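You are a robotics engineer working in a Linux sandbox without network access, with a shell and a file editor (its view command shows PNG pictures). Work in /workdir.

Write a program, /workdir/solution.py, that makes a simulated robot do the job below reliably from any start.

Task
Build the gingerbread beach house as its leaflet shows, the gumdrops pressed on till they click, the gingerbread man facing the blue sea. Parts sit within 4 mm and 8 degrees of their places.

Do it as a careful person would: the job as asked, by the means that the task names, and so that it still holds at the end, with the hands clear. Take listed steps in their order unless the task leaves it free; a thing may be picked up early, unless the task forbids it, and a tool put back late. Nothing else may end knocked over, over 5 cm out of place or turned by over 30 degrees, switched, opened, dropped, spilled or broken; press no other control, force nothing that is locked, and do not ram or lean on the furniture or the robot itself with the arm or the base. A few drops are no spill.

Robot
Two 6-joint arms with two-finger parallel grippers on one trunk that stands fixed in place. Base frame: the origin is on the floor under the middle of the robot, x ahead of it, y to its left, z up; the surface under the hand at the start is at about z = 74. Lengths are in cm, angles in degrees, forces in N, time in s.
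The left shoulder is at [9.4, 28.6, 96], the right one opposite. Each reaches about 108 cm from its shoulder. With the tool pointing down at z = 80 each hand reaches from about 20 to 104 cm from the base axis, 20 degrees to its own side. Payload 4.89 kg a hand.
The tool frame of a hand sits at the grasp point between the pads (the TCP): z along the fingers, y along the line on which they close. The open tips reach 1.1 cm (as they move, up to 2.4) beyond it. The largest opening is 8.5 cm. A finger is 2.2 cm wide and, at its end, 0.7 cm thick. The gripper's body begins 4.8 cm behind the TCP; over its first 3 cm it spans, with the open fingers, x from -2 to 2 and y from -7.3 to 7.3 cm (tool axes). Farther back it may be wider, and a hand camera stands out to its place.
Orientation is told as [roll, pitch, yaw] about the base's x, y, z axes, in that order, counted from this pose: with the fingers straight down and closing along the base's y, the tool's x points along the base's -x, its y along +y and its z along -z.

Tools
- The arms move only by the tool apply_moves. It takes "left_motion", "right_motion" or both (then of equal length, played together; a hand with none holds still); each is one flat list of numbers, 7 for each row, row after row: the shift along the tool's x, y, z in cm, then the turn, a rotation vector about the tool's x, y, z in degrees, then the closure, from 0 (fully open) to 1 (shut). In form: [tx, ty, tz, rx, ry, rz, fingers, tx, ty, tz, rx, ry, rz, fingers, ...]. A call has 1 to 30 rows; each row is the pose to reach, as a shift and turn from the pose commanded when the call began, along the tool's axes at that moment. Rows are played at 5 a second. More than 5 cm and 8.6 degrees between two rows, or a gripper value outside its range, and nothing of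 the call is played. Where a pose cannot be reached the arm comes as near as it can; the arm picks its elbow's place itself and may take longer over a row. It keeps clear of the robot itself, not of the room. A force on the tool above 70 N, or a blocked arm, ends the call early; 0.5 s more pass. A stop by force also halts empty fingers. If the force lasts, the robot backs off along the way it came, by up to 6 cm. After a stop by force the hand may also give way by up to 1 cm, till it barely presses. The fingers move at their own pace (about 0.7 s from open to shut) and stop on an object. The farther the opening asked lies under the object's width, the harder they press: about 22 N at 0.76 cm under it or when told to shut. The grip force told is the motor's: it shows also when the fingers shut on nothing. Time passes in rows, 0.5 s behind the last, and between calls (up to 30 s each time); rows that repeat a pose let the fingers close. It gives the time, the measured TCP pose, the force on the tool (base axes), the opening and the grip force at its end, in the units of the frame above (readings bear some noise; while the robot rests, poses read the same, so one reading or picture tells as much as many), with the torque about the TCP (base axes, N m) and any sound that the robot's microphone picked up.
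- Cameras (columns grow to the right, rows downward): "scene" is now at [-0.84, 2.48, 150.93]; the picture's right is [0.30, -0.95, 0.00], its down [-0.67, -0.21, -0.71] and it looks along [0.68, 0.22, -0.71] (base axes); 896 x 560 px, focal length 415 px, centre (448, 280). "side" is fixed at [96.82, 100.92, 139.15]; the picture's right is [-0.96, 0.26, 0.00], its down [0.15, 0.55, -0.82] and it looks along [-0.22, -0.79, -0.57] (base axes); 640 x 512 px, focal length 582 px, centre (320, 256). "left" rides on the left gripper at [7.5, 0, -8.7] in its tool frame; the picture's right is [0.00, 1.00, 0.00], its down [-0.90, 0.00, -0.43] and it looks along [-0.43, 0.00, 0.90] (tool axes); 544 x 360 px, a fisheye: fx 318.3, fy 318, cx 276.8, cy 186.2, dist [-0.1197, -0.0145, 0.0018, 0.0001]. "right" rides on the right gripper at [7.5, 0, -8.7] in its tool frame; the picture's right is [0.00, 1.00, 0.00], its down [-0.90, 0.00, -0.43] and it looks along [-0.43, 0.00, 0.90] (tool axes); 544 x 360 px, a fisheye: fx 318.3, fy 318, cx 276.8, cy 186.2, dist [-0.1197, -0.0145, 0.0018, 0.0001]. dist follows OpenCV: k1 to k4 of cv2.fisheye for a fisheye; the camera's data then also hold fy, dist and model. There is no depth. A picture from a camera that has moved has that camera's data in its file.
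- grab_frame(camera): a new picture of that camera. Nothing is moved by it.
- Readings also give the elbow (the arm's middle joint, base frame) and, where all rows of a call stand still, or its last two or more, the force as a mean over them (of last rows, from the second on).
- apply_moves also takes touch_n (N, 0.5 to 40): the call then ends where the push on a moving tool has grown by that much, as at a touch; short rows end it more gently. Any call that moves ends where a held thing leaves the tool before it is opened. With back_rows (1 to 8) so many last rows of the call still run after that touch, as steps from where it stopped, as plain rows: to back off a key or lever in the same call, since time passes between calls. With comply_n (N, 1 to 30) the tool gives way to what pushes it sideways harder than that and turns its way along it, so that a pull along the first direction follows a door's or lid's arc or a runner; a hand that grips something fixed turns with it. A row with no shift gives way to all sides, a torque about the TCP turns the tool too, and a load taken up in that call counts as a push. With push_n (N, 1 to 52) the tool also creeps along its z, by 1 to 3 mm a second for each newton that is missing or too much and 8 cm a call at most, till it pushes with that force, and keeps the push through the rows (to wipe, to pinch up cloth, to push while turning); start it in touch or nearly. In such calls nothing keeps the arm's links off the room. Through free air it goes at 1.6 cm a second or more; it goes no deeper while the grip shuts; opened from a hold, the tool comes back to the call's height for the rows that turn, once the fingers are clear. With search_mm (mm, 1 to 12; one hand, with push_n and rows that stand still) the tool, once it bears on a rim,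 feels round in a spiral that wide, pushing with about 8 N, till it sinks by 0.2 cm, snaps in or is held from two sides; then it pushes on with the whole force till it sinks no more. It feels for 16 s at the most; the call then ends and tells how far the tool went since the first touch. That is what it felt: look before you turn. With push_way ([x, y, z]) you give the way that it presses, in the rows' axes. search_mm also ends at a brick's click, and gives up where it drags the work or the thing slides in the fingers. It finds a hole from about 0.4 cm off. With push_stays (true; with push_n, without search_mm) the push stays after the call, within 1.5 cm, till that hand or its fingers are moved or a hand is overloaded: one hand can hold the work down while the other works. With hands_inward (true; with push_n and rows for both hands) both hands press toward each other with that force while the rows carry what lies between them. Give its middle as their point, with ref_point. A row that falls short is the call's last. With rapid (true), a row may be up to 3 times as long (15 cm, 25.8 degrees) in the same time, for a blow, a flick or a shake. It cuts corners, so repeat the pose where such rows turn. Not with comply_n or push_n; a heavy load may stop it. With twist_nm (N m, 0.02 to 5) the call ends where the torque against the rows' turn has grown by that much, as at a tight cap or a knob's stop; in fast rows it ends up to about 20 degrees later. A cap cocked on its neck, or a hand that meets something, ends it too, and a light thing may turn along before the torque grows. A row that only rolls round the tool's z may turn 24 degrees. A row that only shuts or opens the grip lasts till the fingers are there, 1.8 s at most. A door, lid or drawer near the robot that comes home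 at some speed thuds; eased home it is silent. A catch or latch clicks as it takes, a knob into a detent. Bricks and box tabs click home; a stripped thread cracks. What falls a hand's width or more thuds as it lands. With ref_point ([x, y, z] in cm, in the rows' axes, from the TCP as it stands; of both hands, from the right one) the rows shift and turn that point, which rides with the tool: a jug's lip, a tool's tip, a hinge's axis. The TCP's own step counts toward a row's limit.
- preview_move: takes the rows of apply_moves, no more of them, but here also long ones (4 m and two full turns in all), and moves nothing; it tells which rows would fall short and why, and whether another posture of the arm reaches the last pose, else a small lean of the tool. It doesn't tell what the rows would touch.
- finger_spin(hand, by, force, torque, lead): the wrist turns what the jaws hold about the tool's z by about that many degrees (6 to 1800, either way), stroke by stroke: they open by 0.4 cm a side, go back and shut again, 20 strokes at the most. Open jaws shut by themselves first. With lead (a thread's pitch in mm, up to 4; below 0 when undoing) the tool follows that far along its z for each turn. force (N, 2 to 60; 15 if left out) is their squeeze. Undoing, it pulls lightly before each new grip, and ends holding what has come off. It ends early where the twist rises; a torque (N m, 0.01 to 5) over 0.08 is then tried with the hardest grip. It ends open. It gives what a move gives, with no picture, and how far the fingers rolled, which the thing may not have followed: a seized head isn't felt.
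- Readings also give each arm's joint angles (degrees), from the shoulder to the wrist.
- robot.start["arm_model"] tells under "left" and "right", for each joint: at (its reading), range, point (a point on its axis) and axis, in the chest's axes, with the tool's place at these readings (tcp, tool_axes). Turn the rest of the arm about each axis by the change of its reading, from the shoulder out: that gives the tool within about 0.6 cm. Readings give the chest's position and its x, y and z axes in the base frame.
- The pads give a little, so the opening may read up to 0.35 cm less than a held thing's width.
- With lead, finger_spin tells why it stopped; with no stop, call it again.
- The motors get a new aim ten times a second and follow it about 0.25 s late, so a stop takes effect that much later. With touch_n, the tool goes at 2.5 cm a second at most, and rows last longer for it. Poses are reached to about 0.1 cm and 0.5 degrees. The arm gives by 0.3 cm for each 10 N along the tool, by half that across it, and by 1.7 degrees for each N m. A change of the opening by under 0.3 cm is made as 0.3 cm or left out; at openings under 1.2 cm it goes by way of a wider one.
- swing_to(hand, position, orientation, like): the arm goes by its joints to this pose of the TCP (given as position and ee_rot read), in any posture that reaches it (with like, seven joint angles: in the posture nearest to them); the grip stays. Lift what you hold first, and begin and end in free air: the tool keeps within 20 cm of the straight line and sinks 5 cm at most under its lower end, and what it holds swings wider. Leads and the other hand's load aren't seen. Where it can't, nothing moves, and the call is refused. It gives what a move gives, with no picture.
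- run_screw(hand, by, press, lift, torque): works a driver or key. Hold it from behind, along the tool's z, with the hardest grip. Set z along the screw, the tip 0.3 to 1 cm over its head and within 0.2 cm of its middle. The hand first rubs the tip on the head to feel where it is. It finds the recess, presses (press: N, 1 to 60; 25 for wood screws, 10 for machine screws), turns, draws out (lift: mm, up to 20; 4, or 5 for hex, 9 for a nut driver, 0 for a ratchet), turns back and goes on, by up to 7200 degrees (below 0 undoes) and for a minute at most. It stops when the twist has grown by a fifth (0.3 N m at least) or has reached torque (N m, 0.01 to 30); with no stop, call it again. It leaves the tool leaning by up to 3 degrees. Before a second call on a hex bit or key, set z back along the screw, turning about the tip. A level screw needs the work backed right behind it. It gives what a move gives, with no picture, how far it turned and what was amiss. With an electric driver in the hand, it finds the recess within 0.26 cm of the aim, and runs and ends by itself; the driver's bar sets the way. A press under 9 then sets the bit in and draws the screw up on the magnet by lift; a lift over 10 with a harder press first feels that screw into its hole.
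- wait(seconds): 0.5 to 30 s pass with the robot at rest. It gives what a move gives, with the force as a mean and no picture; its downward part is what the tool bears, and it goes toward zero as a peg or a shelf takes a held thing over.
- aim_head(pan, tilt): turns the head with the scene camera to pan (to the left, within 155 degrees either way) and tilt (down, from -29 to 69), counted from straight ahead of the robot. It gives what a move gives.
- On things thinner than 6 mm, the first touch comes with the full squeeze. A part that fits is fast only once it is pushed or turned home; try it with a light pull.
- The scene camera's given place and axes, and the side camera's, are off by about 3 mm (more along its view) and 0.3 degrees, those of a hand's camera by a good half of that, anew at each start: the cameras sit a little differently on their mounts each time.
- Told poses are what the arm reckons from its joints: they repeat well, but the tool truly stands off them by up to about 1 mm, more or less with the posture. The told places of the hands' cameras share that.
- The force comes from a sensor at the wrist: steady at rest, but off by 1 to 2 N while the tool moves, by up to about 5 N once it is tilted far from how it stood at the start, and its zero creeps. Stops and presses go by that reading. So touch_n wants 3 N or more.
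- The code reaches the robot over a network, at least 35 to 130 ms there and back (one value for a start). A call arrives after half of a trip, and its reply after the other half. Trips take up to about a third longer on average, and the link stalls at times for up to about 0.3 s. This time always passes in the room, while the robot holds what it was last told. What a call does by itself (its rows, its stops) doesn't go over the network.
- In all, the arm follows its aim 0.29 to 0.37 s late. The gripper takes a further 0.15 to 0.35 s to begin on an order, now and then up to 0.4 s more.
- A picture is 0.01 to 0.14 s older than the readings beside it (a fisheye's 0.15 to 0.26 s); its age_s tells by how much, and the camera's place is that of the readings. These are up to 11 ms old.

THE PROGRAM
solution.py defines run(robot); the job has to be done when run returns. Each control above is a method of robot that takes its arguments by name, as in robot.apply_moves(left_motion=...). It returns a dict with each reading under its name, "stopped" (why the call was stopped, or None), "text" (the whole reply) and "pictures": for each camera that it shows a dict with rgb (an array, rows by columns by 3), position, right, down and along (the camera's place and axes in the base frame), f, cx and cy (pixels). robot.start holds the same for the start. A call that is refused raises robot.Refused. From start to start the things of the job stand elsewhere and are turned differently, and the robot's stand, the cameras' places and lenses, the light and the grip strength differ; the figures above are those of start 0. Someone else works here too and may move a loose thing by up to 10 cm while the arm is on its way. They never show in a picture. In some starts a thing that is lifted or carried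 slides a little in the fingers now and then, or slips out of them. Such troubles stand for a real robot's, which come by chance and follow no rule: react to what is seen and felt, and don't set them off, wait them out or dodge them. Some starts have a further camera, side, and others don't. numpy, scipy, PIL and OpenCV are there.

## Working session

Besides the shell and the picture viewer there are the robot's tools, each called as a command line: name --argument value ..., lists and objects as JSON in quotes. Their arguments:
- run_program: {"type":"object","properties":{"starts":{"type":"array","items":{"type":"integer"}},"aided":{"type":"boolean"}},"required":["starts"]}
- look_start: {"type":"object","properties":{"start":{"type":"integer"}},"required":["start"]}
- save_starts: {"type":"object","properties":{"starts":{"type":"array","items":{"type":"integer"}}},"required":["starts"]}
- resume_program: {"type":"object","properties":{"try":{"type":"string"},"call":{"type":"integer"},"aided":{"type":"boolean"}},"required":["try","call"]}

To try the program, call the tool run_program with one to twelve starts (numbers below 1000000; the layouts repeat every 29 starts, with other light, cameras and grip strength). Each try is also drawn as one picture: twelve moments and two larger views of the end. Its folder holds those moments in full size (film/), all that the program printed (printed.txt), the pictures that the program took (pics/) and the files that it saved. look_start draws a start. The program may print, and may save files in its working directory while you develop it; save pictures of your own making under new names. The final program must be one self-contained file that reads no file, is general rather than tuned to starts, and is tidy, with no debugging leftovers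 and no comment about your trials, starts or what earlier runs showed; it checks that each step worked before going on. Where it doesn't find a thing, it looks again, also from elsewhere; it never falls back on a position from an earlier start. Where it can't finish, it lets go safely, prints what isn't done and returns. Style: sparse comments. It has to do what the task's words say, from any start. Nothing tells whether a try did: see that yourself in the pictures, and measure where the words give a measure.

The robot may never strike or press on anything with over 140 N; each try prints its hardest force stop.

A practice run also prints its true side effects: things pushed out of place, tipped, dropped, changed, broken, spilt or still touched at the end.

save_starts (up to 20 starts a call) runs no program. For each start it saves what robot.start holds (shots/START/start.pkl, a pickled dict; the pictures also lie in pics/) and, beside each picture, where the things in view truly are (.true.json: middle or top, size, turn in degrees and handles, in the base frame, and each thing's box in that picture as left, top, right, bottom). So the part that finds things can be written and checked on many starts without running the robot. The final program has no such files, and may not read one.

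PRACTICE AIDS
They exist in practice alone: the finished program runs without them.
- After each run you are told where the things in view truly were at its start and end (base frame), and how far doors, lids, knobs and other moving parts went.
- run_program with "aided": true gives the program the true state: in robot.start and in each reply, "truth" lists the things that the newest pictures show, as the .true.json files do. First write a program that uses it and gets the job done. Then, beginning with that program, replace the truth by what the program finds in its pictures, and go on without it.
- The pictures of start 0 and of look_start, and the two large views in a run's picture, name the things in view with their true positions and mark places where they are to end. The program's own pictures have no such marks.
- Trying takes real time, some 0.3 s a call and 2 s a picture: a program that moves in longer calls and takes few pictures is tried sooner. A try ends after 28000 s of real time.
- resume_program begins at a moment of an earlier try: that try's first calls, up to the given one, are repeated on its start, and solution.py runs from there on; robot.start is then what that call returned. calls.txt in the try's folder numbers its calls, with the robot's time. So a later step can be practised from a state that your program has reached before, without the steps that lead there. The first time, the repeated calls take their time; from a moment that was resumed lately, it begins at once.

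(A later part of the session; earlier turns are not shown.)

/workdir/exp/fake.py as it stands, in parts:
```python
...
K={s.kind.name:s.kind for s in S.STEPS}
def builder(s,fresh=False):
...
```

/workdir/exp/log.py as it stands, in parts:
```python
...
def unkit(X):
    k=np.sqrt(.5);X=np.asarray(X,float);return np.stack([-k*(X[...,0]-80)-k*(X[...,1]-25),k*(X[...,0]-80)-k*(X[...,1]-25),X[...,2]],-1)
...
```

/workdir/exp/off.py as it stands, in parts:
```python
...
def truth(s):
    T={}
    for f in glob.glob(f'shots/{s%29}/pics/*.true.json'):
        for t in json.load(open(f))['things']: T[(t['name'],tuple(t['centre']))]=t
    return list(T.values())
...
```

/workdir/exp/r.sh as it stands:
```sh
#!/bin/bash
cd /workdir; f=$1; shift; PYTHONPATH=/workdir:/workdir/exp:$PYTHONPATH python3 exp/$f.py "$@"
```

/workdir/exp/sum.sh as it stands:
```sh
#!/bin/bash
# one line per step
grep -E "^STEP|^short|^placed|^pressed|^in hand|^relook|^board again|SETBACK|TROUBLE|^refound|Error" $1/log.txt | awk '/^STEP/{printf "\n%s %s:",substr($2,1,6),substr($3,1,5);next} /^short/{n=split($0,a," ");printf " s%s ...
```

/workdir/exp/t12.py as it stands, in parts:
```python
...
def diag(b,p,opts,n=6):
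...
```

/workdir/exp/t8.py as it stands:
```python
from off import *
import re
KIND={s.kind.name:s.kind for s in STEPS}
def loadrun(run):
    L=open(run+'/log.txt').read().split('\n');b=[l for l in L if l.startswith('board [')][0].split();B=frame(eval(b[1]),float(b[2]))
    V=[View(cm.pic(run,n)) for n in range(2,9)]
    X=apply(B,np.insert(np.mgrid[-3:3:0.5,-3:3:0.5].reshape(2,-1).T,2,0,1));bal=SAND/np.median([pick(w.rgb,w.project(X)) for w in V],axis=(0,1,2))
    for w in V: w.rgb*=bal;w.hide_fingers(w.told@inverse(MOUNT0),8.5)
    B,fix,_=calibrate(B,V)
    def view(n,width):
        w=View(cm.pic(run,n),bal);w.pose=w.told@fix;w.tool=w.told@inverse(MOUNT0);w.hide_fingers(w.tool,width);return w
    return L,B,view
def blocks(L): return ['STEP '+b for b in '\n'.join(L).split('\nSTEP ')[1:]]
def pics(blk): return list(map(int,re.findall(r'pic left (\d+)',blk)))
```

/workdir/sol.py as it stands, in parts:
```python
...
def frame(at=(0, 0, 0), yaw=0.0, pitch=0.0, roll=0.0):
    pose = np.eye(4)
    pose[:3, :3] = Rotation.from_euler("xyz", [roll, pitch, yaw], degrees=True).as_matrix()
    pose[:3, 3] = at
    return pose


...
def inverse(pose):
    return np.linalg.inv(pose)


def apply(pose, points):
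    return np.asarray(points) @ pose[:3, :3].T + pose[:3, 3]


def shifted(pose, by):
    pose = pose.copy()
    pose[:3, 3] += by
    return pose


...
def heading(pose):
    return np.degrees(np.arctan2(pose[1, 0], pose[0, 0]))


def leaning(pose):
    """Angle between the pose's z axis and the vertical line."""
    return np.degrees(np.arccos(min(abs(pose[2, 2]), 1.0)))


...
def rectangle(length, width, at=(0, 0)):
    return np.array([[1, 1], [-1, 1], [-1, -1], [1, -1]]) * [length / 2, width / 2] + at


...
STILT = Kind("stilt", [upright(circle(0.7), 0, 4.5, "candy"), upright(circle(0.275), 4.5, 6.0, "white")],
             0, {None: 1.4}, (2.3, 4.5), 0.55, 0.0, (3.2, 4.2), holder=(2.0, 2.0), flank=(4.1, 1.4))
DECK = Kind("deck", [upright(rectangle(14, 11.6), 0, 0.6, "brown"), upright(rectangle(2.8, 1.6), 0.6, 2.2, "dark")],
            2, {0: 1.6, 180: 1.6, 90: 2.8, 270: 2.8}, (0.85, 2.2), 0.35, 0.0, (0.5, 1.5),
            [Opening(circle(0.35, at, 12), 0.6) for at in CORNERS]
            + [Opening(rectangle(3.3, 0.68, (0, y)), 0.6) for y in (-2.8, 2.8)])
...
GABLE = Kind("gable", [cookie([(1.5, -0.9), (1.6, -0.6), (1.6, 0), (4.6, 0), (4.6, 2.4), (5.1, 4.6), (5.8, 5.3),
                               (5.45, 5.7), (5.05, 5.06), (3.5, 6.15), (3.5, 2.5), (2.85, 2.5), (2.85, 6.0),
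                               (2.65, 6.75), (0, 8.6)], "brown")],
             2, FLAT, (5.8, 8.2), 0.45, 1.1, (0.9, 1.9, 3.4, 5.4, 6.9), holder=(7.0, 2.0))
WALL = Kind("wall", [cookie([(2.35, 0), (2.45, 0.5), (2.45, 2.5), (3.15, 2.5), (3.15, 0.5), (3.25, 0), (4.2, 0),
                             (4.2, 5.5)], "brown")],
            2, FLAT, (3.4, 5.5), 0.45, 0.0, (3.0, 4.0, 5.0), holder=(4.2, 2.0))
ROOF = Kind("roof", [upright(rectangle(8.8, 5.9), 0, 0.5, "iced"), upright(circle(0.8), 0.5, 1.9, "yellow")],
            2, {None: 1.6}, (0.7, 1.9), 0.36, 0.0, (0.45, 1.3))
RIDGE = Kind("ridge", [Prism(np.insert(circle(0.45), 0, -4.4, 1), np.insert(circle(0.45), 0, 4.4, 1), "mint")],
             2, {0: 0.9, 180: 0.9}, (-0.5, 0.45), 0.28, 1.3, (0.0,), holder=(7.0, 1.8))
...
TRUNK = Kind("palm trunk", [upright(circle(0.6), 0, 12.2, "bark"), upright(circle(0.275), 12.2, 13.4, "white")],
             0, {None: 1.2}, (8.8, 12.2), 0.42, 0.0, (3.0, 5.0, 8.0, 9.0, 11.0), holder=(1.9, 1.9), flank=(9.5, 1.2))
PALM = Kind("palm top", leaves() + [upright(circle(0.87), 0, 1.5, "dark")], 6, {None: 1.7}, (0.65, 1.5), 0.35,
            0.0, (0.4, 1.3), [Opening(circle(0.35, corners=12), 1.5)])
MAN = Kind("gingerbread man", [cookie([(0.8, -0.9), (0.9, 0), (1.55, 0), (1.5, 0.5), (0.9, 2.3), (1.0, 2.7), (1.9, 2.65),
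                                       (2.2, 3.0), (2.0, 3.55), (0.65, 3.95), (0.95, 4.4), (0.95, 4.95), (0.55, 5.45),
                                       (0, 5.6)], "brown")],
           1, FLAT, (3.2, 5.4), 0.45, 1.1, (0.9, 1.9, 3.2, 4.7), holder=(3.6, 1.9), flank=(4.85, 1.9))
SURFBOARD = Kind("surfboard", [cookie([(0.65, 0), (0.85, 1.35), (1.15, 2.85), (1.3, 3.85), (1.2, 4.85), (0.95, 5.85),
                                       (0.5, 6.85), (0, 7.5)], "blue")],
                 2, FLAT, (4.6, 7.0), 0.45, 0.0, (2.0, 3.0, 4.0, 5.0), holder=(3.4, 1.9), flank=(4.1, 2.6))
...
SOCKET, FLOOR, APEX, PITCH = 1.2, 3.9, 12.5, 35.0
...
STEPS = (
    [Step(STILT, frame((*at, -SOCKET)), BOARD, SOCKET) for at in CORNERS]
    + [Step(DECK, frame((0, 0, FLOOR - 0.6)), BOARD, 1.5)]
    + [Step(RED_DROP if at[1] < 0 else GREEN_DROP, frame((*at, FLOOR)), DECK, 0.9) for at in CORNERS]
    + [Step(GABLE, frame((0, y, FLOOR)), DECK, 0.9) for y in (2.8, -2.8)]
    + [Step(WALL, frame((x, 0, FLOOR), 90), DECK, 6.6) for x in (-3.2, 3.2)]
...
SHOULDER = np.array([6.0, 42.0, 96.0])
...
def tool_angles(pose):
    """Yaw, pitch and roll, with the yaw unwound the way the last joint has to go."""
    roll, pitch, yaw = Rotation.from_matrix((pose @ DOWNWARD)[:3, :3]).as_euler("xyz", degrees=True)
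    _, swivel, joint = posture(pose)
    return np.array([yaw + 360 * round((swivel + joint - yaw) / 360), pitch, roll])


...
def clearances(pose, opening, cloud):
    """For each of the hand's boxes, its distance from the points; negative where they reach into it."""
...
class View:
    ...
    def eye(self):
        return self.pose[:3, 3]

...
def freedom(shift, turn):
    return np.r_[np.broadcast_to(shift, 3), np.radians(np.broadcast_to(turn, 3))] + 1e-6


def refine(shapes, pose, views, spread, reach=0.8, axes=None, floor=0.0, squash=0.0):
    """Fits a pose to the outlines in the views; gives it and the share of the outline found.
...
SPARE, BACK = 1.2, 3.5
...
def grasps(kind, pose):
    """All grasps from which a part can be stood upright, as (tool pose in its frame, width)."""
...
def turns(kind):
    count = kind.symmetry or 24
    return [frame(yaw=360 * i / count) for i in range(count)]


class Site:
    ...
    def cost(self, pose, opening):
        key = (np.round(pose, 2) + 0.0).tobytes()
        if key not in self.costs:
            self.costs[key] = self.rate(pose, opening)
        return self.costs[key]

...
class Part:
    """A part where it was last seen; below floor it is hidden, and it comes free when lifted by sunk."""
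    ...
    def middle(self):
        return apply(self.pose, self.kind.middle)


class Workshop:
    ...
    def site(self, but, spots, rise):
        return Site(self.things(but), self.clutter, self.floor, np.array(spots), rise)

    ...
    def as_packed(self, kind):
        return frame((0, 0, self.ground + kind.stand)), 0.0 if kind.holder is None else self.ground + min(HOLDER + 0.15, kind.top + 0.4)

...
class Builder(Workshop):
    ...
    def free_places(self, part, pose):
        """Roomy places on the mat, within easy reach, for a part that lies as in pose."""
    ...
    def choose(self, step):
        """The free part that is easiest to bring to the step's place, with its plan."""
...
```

```bash
cd /workdir && cat > exp/t13.py <<'E'
from off import *
T=truth(12);print(T[0]);print(sorted({t['name'] for t in T}))
def plan(s):
    im=np.full((250,430,3),235,np.uint8);sc=5
    P=lambda X:np.round(np.c_[215-sc*unkit(X)[...,0],125-sc*unkit(X)[...,1]]).astype(np.int32)
    cv2.rectangle(im,(215-33*5,125-17*5),(215+int(36.5*5),125+int(16.7*5)),(170,200,170),-1)
    for t in truth(s):
        c=np.array(t['centre']);sz=np.array(t['size']);n=t['name']
        if np.abs(unkit(c)[:2]).max()>60: continue
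        R=apply(frame(c,t['yaw']),np.insert(rectangle(sz[0],sz[1]),2,0,1))
        col=(200,0,0) if t['tilt']>5 else (0,0,0)
        cv2.polylines(im,[P(R)],True,col,1);cv2.putText(im,n.split()[-1][:2],tuple((P(c[None])[0]+[2,-2]).tolist()),0,.35,(0,0,200),1)
    cv2.putText(im,str(s),(5,20),0,.7,(0,0,0),2);return im
for k,R in enumerate((range(0,15),range(15,29))):
    I=[plan(s) for s in R];I+=[I[0]*0]*(15-len(I))
    cv2.imwrite(f'v/plans{k}.png',np.vstack([np.hstack(I[i:i+3]) for i in range(0,15,3)])[...,::-1])
E
exp/r.sh t13
```

```text
{'name': 'candy stilt', 'centre': [59.9, 22.8, 77.9], 'size': [1.4, 1.4, 6.0], 'yaw': -135.0, 'tilt': 0, 'foot_top_z': [74.9, 80.9], 'box': [82, 180, 104, 205]}
['candy stilt', 'cookie surfboard', 'gingerbread deck', 'gingerbread gable', 'gingerbread man', 'gingerbread roof', 'gingerbread wall', 'palm top', 'palm trunk', 'ridge candy']
```

View /workdir/v/plans0.png

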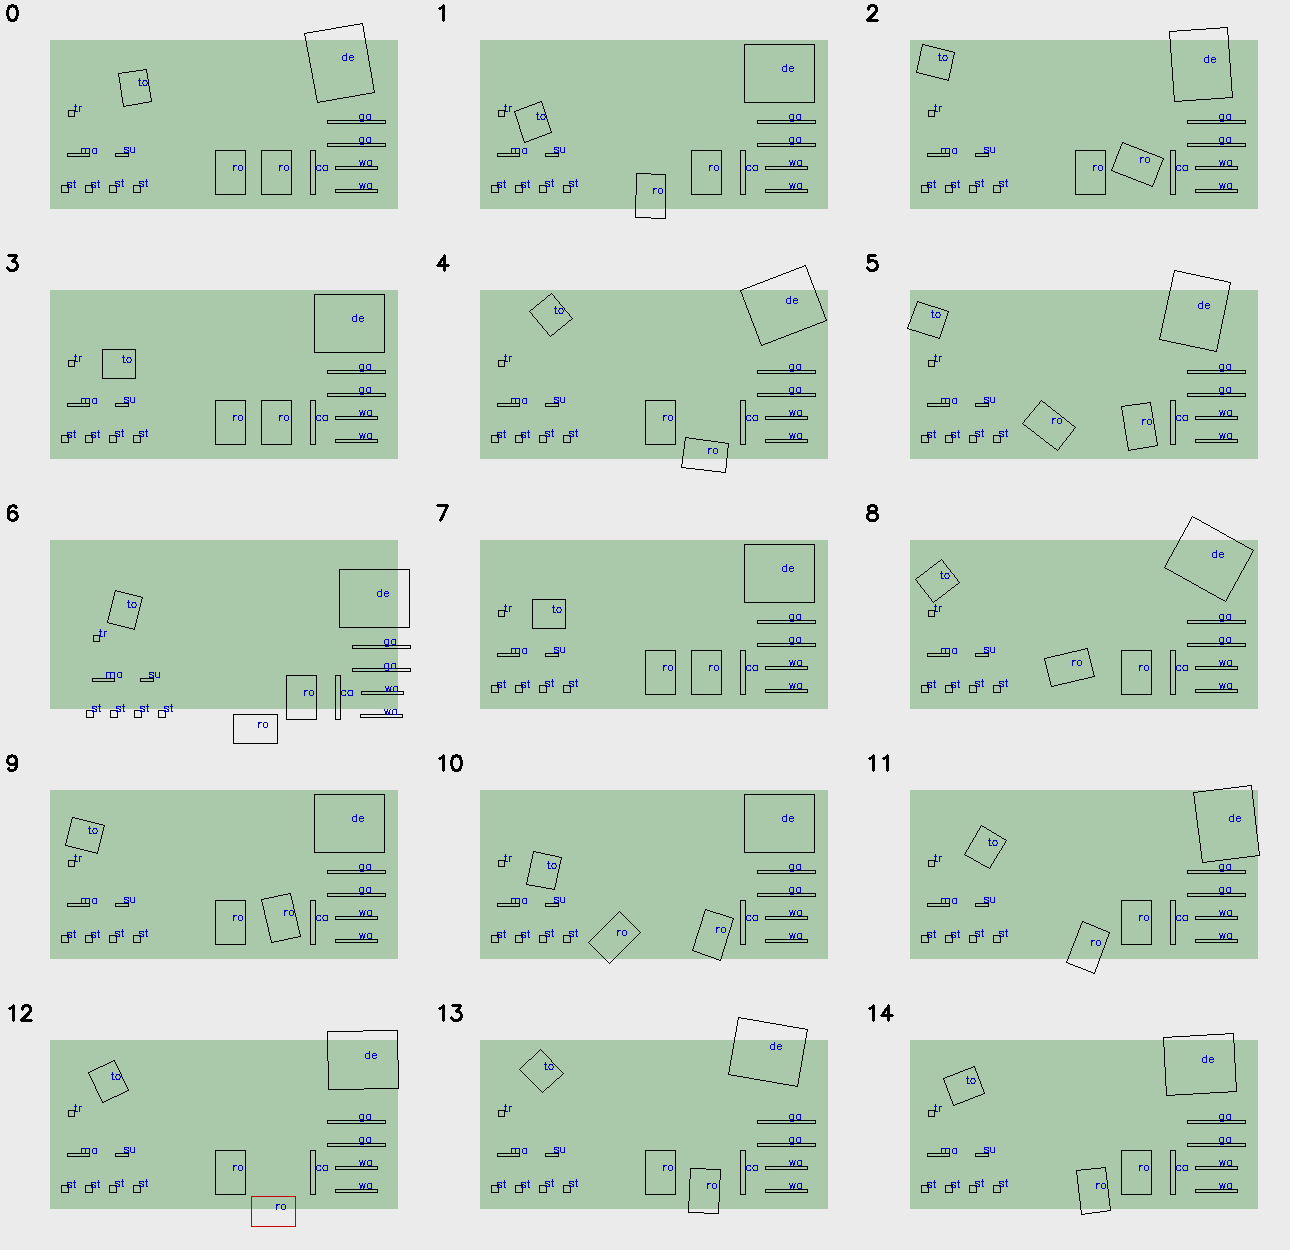

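View /workdir/v/plans1.png

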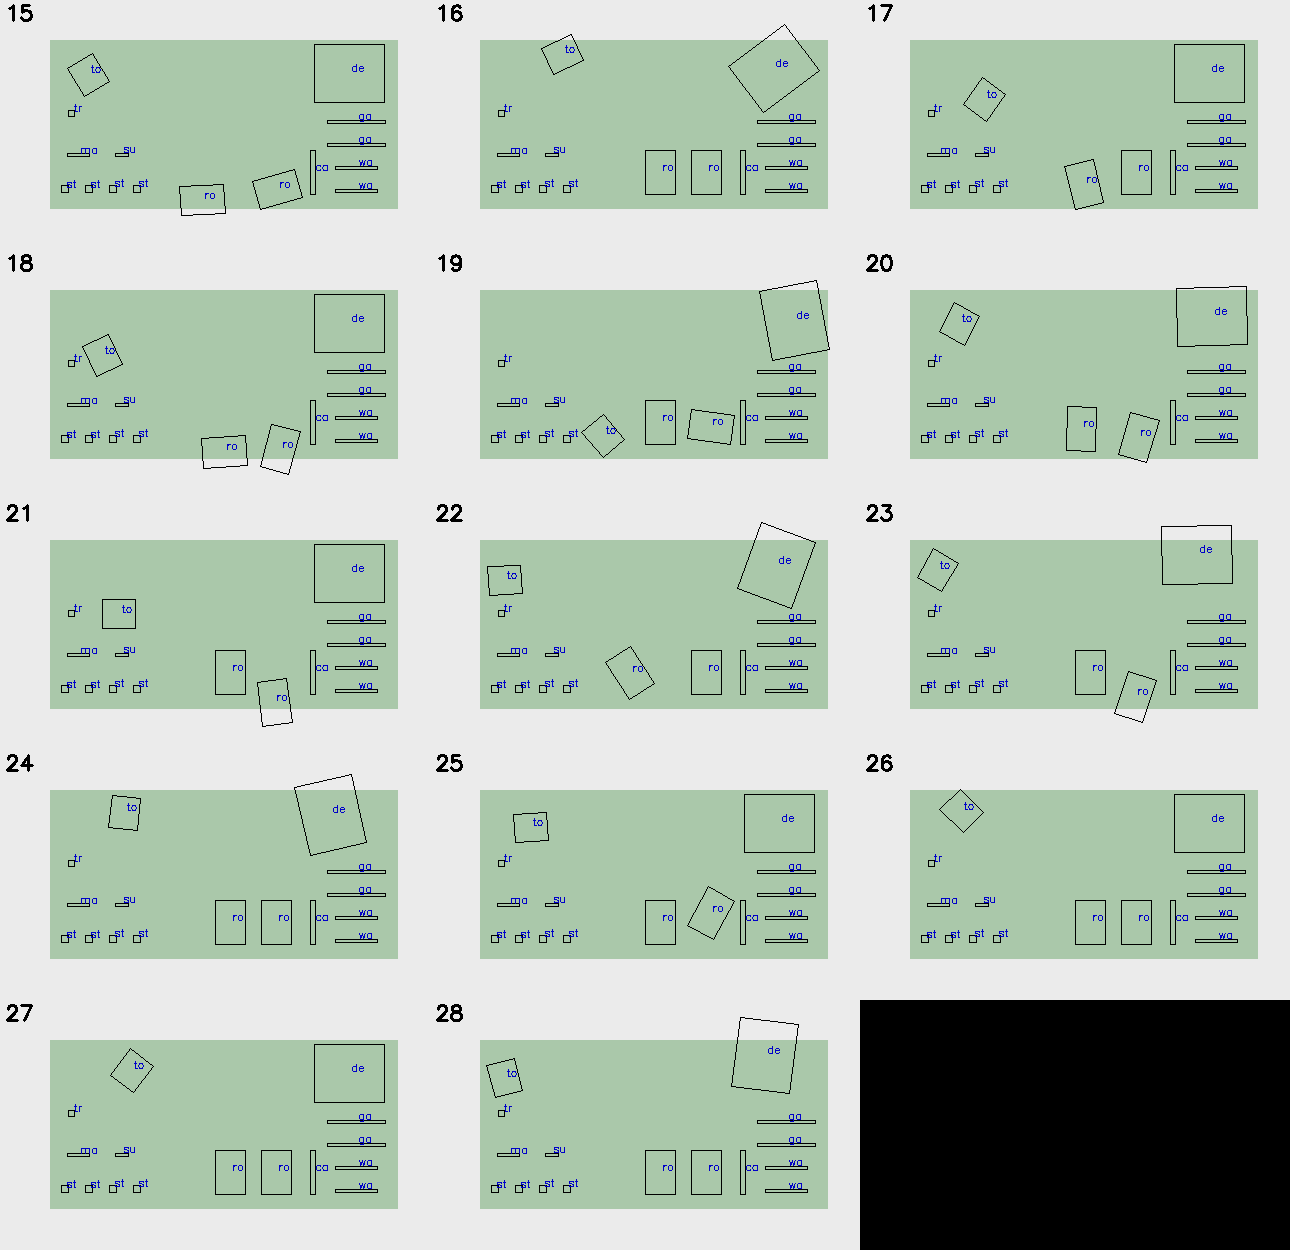

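```bash
cd /workdir && cat > exp/t14.py <<'E'
from fake import *
NAMES={'candy stilt':STILT,'cookie surfboard':SURFBOARD,'gingerbread deck':DECK,'gingerbread gable':GABLE,'gingerbread man':MAN,'gingerbread roof':ROOF,'gingerbread wall':WALL,'palm top':PALM,'palm trunk':TRUNK,'ridge candy':RIDGE}
def fromtruth(s):
    b=builder(122 if s==6 else 157);b.parts=[];b.fixed=b.fixed[:1]
    for t in truth(s):
        k=NAMES[t['name']];P=frame(t['centre'],t['yaw']+90*(k is RIDGE and t['size'][0]<2))@frame(-k.middle)
        p=S.Part(k,P,.8,b.as_packed(k)[1]);b.parts.append(p)
        if p.home is not None: b.fixed.append(apply(P,k.holder))
    return b
if __name__=='__main__':
  for s in range(29):
    b=fromtruth(s);b.parts=[p for p in b.parts if p.kind is not STILT]
    st=STEPS[4];p,(c,g,w,goal)=b.choose(st)
    print(s,unkit(p.middle())[:2].round(1),round((heading(p.pose)+135+90)%180-90),round(np.linalg.norm(p.middle()[:2]-SHOULDER[:2]),1),round(c,1),None if g is None else (np.round(tool_angles(p.pose@g)[:2]).tolist(),w))
E
exp/r.sh t14; grep -n "STEP" runs/015_start157/log.txt; tail -32 runs/015_start157/log.txt | grep -v END
```

```text
0 [-24.8  12.5] 80 100.7 4.2 ([35.0, -32.0], 2.8)
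1 [-26.7  10.5] 0 100.5 5.5 ([-135.0, 38.0], 1.6)
2 [-25.2  12.2] 86 100.7 5.5 ([-139.0, 38.0], 2.8)
3 [-26.7  10.5] 0 100.5 5.5 ([-135.0, 38.0], 1.6)
4 [-27.6  14. ] -21 103.7 5.7 ([-156.0, 38.0], 1.6)
5 [-24.   12.9] -78 100.5 3.7 ([147.0, 26.0], 1.6)
6 [-31.7   5.4] 0 100.3 4.3 ([45.0, -32.0], 1.6)
7 [-26.7  10.5] 0 100.5 5.5 ([-135.0, 38.0], 1.6)
8 [-26.7  13.3] 29 102.6 4.5 ([164.0, 32.0], 2.8)
9 [-26.7  10.5] 0 100.5 5.5 ([-135.0, 38.0], 1.6)
10 [-26.7  10.5] 0 100.5 5.5 ([-135.0, 38.0], 1.6)
11 [-30.3  10.3] 83 102.7 7.0 ([-142.0, 44.0], 2.8)
12 [-29.5  13.1] -1 104.2 inf None
13 [-24.5  14.7] 10 102.2 4.5 ([145.0, 32.0], 2.8)
14 [-24.8  12.2] -3 100.5 5.5 ([-138.0, 38.0], 1.6)
15 [-26.7  10.5] 0 100.5 5.5 ([-135.0, 38.0], 1.6)
16 [-25.7  11.4] -37 100.4 2.3 ([8.0, -26.0], 1.6)
17 [-26.7  10.5] 0 100.5 5.5 ([-135.0, 38.0], 1.6)
18 [-26.7  10.5] 0 100.5 5.5 ([-135.0, 38.0], 1.6)
19 [-29.8  11. ] 79 102.9 6.6 ([-146.0, 44.0], 2.8)
20 [-27.4  11.8] -1 101.9 inf None
21 [-26.7  10.5] 0 100.5 5.5 ([-135.0, 38.0], 1.6)
22 [-26.2  12. ] -70 101.2 6.5 ([155.0, 26.0], 1.6)
23 [-24.3  14.1] -1 101.7 11.9 ([134.0, 38.0], 2.8)
24 [-23.1  12.2] 77 99.3 2.7 ([32.0, -26.0], 2.8)
25 [-26.7  10.5] 0 100.5 5.5 ([-135.0, 38.0], 1.6)
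26 [-26.7  10.5] 0 100.5 5.5 ([-135.0, 38.0], 1.6)
27 [-26.7  10.5] 0 100.5 5.5 ([-135.0, 38.0], 1.6)
28 [-23.9  14. ] -83 101.3 4.3 ([142.0, 32.0], 1.6)
93:STEP stilt 0.48 [30.13,-12.61,74.75] [-14.57,-14.0,0.0] [0.18,-14.04,0.04]
118:STEP stilt 0.05 [20.52,-12.64,74.79] [0.45,0.0,0.0] [0.19,-0.04,0.03]
149:STEP stilt 0.03 [25.32,-12.61,74.79] [-14.32,0.0,0.0] [-14.81,-0.03,0.04]
174:STEP stilt 0.07 [15.71,-12.65,74.81] [-14.59,0.0,0.0] [0.19,-0.04,0.03]
  #125 t223/412 8  [0.06,4.73,85.9] F [0.9,0.3,-0.2] w 1.4 18.8   held [0.0,0.0,1.6] y-120 t0
  #126 pic left 46
board again 0.83 [0.01,0.0,0.0]
  #127 t226/416 8 t6 [0.03,4.85,82.41] F [0.8,-0.3,0.1] w 1.4 18.3   held [0.02,-0.04,1.61] y-121 t0
  #128 t227/418 4 t4 [0.1,4.78,81.46] F [0.4,0.4,0.5] w 1.4 18.4   held [0.01,-0.04,1.66] y-120 t0
  #129 t230/427 11 t4 [0.11,4.84,79.9] F [1.7,0.2,1.1] w 1.4 18.4 TOUCH11  held [0.04,-0.09,1.6] y-120 t0
short (0, 0) -0.08 [-0.01,-0.02]
  #130 t232/430 3  [0.11,4.84,79.9] F [1.3,0.0,0.3] w 2.66 0.0   
  #131 t234/433 8  [0.09,4.84,86.68] F [0.4,0.3,-0.4] w 2.66 0.1   
  #132 pic left 47
  #133 t236/436 5  [-5.59,-0.82,88.64] F [0.4,-0.1,0.1] w 2.66 0.2   
  #134 pic left 48
placed 0.84 [0.02,0.03,-0.1] [0.38,0.44,0.0]
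TROUBLE the deck cannot be gripped where it lies
  #135 t239/440 10  [14.27,-14.1,104.93] F [0.2,0.5,-0.2] w 2.66 0.0   
  #136 pic scene 49
```

```bash
cd /workdir && cat > exp/t15.py <<'E'
from t12 import *
b=builder(153);b.parts=[p for p in b.parts if p.kind is not STILT]
p=[p for p in b.parts if 'gum' in p.kind.name and leaning(p.pose)>45][0];print(p.pose.round(2),p.share,p.sunk,p.floor)
for st in STEPS[7:9]+STEPS[5:7]:
  if st.kind is p.kind:
    places=[b.board@st.place@t for t in turns(p.kind)]
    q=S.Part(p.kind,places[0],1,0);
    opts=[(inverse(places[0])@pl@g,w) for pl in places for g,w in grasps(p.kind,p.pose)];q.sunk=1.6
    diag(b,q,opts,3)
pl=b.free_places(p,p.pose);print(len(pl),pl[0].round(2))
here=b.site(p,[p.middle()],.5)
for g,w in grasps(p.kind,p.pose): print(tool_angles(p.pose@g).round(),here.cost(p.pose@g,w+SPARE),clearances(g,w+SPARE,p.kind.cloud).min())
print(b.plan(p,pl,0,grasps(p.kind,p.pose))[0])
E
exp/r.sh t15; grep -E "STEP|TROUB|SETB|found.*gum" runs/015_start153/log.txt
```

```text
[[-0.11 -0.21 -0.97 58.96]
 [-0.68 -0.69  0.23 28.91]
 [-0.72  0.69 -0.07 74.89]
 [ 0.    0.    0.    1.  ]] 0.8821210985573051 0 0.0
green gumdrop [ 0.2 13.8 81.2] own reachT reachP roll floor ground wrist lean room
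   0.56 [-88.0, -58.0, -0.0] 1.75 [0.6, 8.9, 9.0, 6.9, 5.8, 2.8, 11.4, 1.3, 1.7] 7
   0.56 [92.0, 58.0, 0.0] 1.75 [0.6, 8.9, 9.0, 8.7, 5.8, 6.7, 11.4, 1.3, 1.9] 0
   0.56 [-73.0, -58.0, -0.0] 1.75 [0.6, 14.5, 14.4, 9.7, 5.8, 2.8, 8.3, 1.3, 1.7] 7
green gumdrop [-11.2  13.8  81.2] own reachT reachP roll floor ground wrist lean room
   0.56 [2.0, -58.0, -0.0] 1.75 [0.6, 15.5, 15.2, 16.5, 5.8, 2.8, 1.5, 1.3, 1.7] 7
   0.56 [16.0, -58.0, -0.0] 1.75 [0.6, 13.2, 13.0, 15.4, 5.8, 2.8, 1.8, 1.3, 1.7] 7
   0.56 [107.0, 58.0, 0.0] 1.75 [0.6, 6.7, 6.7, 6.7, 5.8, 6.7, 9.8, 1.3, 1.9] 0
36 [[ 0.6   0.63  0.5  66.89]
 [ 0.34  0.36 -0.87 12.84]
 [-0.73  0.69  0.   75.73]
 [ 0.    0.    0.    1.  ]]
[167.  36.   0.] inf 0.63726974
[-13. -36.  -0.] inf 0.63726974
[167.  30.   0.] inf 0.62890583
[-13. -30.  -0.] inf 0.62890583
inf
found red gumdrop 0.94 [13.94,7.11,74.93] -134.78 0.0
found red gumdrop 0.64 [26.62,-2.47,74.93] -134.94 0.0
found green gumdrop 0.84 [14.04,-4.6,74.92] -134.94 0.0
found green gumdrop 0.89 [12.12,-17.64,74.89] -99.31 86.15
STEP stilt 0.47 [30.21,-12.69,74.82] [-14.95,-14.0,0.0] [-0.03,-13.91,-0.04]
STEP stilt 0.05 [20.61,-12.68,74.81] [-0.05,0.0,0.0] [-0.04,0.09,-0.04]
STEP stilt 0.03 [25.42,-12.68,74.83] [-15.07,0.0,0.0] [-15.04,0.07,-0.06]
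STEP stilt 0.07 [15.82,-12.68,74.81] [-15.1,0.0,0.0] [-0.04,0.09,-0.04]
STEP deck 4.46 [-26.66,13.33,74.92] [163.86,32.01,0.0] [135.02,31.97,0.11]
STEP green gumdrop 0.96 [14.04,-4.6,74.92] [-104.94,-14.0,0.0] [-0.59,-14.0,0.0]
STEP red gumdrop 0.08 [13.94,7.11,74.93] [0.22,0.0,0.0] [-0.59,0.0,0.0]
TROUBLE the green gumdrop cannot be gripped where it lies
```

```bash
cd /workdir && for s in 148 150 151 155 156; do echo $s; exp/sum.sh runs/015_start$s | grep -E "SETBACK|P.*P" | cut -c1-260; done; grep -h "^END" runs/015_start15[0156]/log.txt | grep -E "palm top|roof|ridge|surf" | cut -c5- | sort | head -24
```

```text
148
gable 0.88: R0.85/0.88/0.77 s0.0 P0.63[-0.32,0.08,-0.41] P0.59[0.24,-0.04,0.16]
wall 0.59: R0.91/0.91/0.85 s-0.09 P0.44[0.16,-0.27,0.01] P0.59[0.07,0.11,-0.16]
roof 1.04: R0.81/0.87/0.61 H0.82[-0.09,-0.03,0.24][0.02,-1.07,0.14] s-0.18 P0.76[0.23,-0.04,0.43] P0.74[-0.27,0.0,-0.29] | SETBACK the roof does not sit in its place
surfbo 1.67: R0.89/0.92/0.73 s0.02 P0.69[-0.12,-0.37,-0.18] P0.82[0.09,0.07,0.09]
150
roof 0.99: R0.43/0.0/0.65 | SETBACK the roof is not where it was | refound roof 0.66 [-3.05,-9.4,75.83] 81.81 0.0
151
roof 1.27: R0.0/0.0/0.6 | SETBACK the roof is not where it was | refound roof 0.65 [-15.48,-11.93,75.82] 134.09 0.0
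155
156
roof 1.12: R0.85/0.9/0.67 H0.95[-0.01,0.01,0.09][0.0,-1.2,0.04] s-0.06 P0.74[0.23,-0.05,0.47] P0.73[-0.21,0.0,-0.29] | SETBACK the roof does not sit in its place
palm top: R0.68/0.67/0.65 H0.63[-0.07,0.01,0.03][-0.05,0.54,-0.08] s-0.15 P0.71[0.05,0.02,0.05] P0.71[0.0,0.0,0.0] | SETBACK the palm top does not sit in its place
palm top: R0.71/0.71/0.71 H0.69[-0.06,0.0,0.13][-0.01,0.47,0.09] s0.0 P0.7[0.0,-0.02,0.07] P0.7[0.02,0.01,-0.02] | SETBACK the palm top does not sit in its place
palm top: R0.71/0.72/0.7 H0.7[-0.07,-0.01,0.08][0.1,0.33,-0.05] s-0.1 P0.71[0.05,0.0,0.02] P0.71[0.0,0.0,0.01] | SETBACK the palm top does not sit in its place
palm top: R0.7/0.72/0.71 H0.68[-0.07,0.0,0.13][0.06,0.54,0.0] s0.03 P0.71[-0.01,0.01,0.03] P0.72[0.0,-0.01,0.01] | SETBACK the palm top does not sit in its place
cookie surfboard [4.63,-11.79,79.0] -135.0 0
cookie surfboard [9.58,-6.85,79.0] -135.0 0
cookie surfboard [9.58,-6.85,79.0] -136.0 0
cookie surfboard [9.65,-6.49,79.0] -135.0 5
gingerbread roof [-1.87,-5.01,88.0] 45.0 35
gingerbread roof [-3.01,0.08,88.0] -135.0 35
gingerbread roof [-3.01,0.08,88.0] -135.0 35
gingerbread roof [-3.22,0.01,88.0] -135.0 35
gingerbread roof [-8.1,-5.01,88.0] -135.0 35
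gingerbread roof [3.08,-0.06,88.0] 45.0 35
gingerbread roof [3.15,0.01,88.0] -135.0 35
gingerbread roof [3.15,0.01,88.0] -135.0 35
palm top [12.55,2.63,88.2] 139.0 0
palm top [12.62,2.56,88.2] 134.0 0
palm top [12.62,2.7,88.2] 13.0 0
palm top [7.67,-2.39,88.2] 136.0 0
ridge candy [-0.11,0.01,89.5] -135.0 12
ridge candy [-4.99,-5.01,89.5] -135.0 13
ridge candy [0.03,0.01,89.5] -135.0 10
ridge candy [0.11,0.08,89.5] -135.0 12
```

```bash
cd /workdir && cat > exp/t16.py <<'E'
from t8 import *
import collections
R=collections.defaultdict(list)
for s in (148,150,155,156):
    L,B,view=loadrun(f'runs/015_start{s}');k=0;K=[st for st in STEPS]
    for blk in blocks(L):
        if 'placed' not in blk and 'snap' not in blk: continue
        st=K[min(k,len(K)-1)]
        if 'SETBACK' not in blk: k+=1
        if 'gumdrop' in blk[:20] or 'placed' not in blk: continue
        pre=blk.split('\nplaced')[0];n=pics(pre)[-2:];w=float(re.findall(r' w ([\d.]+) ',pre)[-1])
        V=[view(i,w) for i in n];kind=st.kind;place=B@st.place;floor=B[2,3]+FLOOR*(st.base is DECK)-.01
        def test(P):
            c=frame(apply(P,kind.middle))
            pose,free=refine(kind.shapes,P,V,freedom(0.4,(3,3,3 if kind.symmetry else 0)),.5,c,floor)
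            tight=refine(kind.shapes,P,V,freedom(0.03,.4),.2,c,floor)
            return free,tight[1]
        f,t=test(place);o=[test(shifted(place,B[:3,:3]@d*.55)) for d in np.eye(3)]
        R[kind.name].append(f"{f:.2f}/{t/f:.2f}|"+','.join(f"{b/max(a,.01):.1f}" for a,b in o))
for k,v in R.items(): print(k,'  '.join(v[:9]))
E
exp/r.sh t16
```

```text
stilt 0.88/0.94|0.5,0.1,0.6  0.88/0.93|0.2,0.4,0.6  0.87/0.96|0.5,0.2,0.7  0.88/0.98|0.6,0.1,0.7  0.86/0.82|0.1,0.4,0.6  0.87/0.93|0.5,0.1,0.7  0.82/0.96|0.4,0.1,0.8  0.85/0.95|0.6,0.1,0.7  0.90/0.94|0.6,0.1,0.6
deck 0.74/1.00|1.0,0.5,0.6  0.70/1.00|1.0,0.7,0.6  0.67/1.00|0.8,0.4,0.5  0.74/1.00|0.7,0.5,0.7
gable 0.61/0.87|0.7,0.1,0.6  0.72/0.91|0.8,0.2,0.6  0.80/0.87|0.7,0.1,0.5  0.78/0.92|0.7,0.3,0.6  0.85/0.97|0.8,0.1,0.6  0.77/0.96|0.8,0.2,0.6  0.89/0.92|0.7,0.1,0.6  0.83/0.98|0.8,0.1,0.6
wall 0.50/0.82|0.1,0.7,0.7  0.55/0.48|0.0,0.3,0.4  0.54/0.90|0.1,0.7,0.7  0.67/0.83|0.0,0.6,0.5  0.56/0.82|0.4,0.6,0.5  0.54/0.81|0.1,0.6,0.4  0.55/0.62|0.1,0.5,0.4  0.54/0.79|0.7,0.6,0.6
roof 0.79/0.88|0.2,0.7,0.7  0.77/1.09|0.4,0.2,0.6  0.87/0.89|0.5,0.4,0.7  0.79/0.84|0.3,0.6,0.7  0.81/0.98|0.5,0.3,0.3  0.63/1.13|0.2,0.6,0.6  0.82/0.98|0.6,0.2,0.8  0.70/0.84|0.2,0.5,0.6  0.74/1.17|0.6,0.3,0.8
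ridge 0.84/0.87|0.5,0.9,0.8  0.78/0.96|0.5,0.9,0.9  0.85/0.99|0.7,0.9,0.9  0.82/0.94|0.5,0.8,0.8
palm trunk 0.79/0.93|0.4,0.2,0.8  0.85/0.97|0.1,0.3,0.9  0.86/0.97|0.1,0.3,0.8  0.79/0.98|0.4,0.1,0.9
palm top 0.70/0.99|0.3,0.2,0.4  0.69/0.95|0.3,0.2,0.5  0.70/0.66|0.2,0.3,0.6  0.70/0.43|0.2,0.3,0.5  0.70/0.42|0.2,0.3,0.5  0.70/0.40|0.2,0.3,0.4  0.71/0.37|0.2,0.3,0.4  0.71/0.93|0.3,0.3,0.6
gingerbread man 0.80/0.84|0.5,0.1,0.5  0.81/0.93|0.7,0.1,0.7  0.71/0.98|0.3,0.4,0.5  0.67/0.80|0.6,0.1,0.6
surfboard 0.69/0.17|0.1,0.8,0.1  0.72/0.84|0.4,0.2,0.6  0.85/0.99|0.4,0.1,0.7  0.82/0.26|0.1,0.7,0.2
```

```bash
cd /workdir && grep -H "END cookie" runs/01[1-5]*/log.txt | cut -c6-; awk '/^STEP surfboard/{p=1} p' runs/015_start156/log.txt | grep -v "END\|pic" | cut -c1-170 | tail -16
```

```text
012_start147/log.txt:END cookie surfboard [24.29,-15.19,78.6] -135.0 0
012_start149/log.txt:END cookie surfboard [9.58,-6.85,79.0] -135.0 0
012_start151/log.txt:END cookie surfboard [19.27,-20.21,78.6] -135.0 0
012_start152/log.txt:END cookie surfboard [24.29,-15.19,78.6] -135.0 0
015_start146/log.txt:END cookie surfboard [24.29,-15.19,78.6] -135.0 0
015_start148/log.txt:END cookie surfboard [9.58,-7.13,79.0] -135.0 5
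015_start150/log.txt:END cookie surfboard [9.58,-6.85,79.0] -136.0 0
015_start151/log.txt:END cookie surfboard [4.63,-11.79,79.0] -135.0 0
015_start153/log.txt:END cookie surfboard [24.29,-15.19,78.6] -135.0 0
015_start155/log.txt:END cookie surfboard [9.58,-6.85,79.0] -135.0 0
015_start156/log.txt:END cookie surfboard [9.65,-6.49,79.0] -135.0 5
015_start157/log.txt:END cookie surfboard [24.29,-15.19,78.6] -135.0 0
  #539 t940/1445 3  [18.09,-5.92,85.62] F [0.1,0.4,0.5] w 1.79 0.1   
  #540 t943/1447 9 t5 [18.63,-5.88,82.05] F [-0.3,0.8,0.3] w 1.79 0.1   
at grasp [-0.03,0.02,0.02]
  #541 t944/1448 3  [18.63,-5.88,82.05] F [-0.4,0.6,0.3] w 0.48 31.6   
  #542 t946/1451 6  [18.17,-5.9,87.32] F [0.1,0.8,-0.6] w 0.48 30.7   held [-0.34,-0.04,3.41] y-180 t0
  #543 t949/1453 7  [3.51,2.56,88.25] F [0.0,0.9,0.4] w 0.48 30.7   held [-0.39,-0.07,3.43] y-180 t0
board again 0.55 [0.0,0.0,0.0]
  #545 t951/1457 7 t6 [3.79,2.5,84.81] F [0.4,0.9,0.3] w 0.48 31.3   held [-0.38,0.02,3.39] y-180 t0
  #546 t953/1458 4 t4 [3.93,2.53,83.89] F [0.3,0.6,0.4] w 0.48 30.8   held [-0.38,0.05,3.37] y-180 t0
  #547 t956/1463 11 t4 [3.94,2.52,82.43] F [0.4,1.2,0.6] w 0.48 31.1 TOUCH11  held [-0.39,0.04,3.41] y-180 t0
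short (0, 0) 0.02 [-0.01,-0.03]
  #548 t957/1467 3  [3.94,2.52,82.43] F [0.2,1.3,0.3] w 1.79 0.2   
  #549 t960/1470 7  [3.15,2.55,88.11] F [-0.4,1.2,-0.5] w 1.79 0.1   
  #551 t962/1472 5  [3.1,-5.47,90.14] F [-0.9,0.9,0.0] w 1.79 0.0   
placed 0.82 [-0.02,0.39,0.02] [-3.26,0.5,-2.68]
  #553 t966/1477 15  [14.21,-14.16,104.94] F [-0.2,0.3,0.1] w 1.79 0.2   
```

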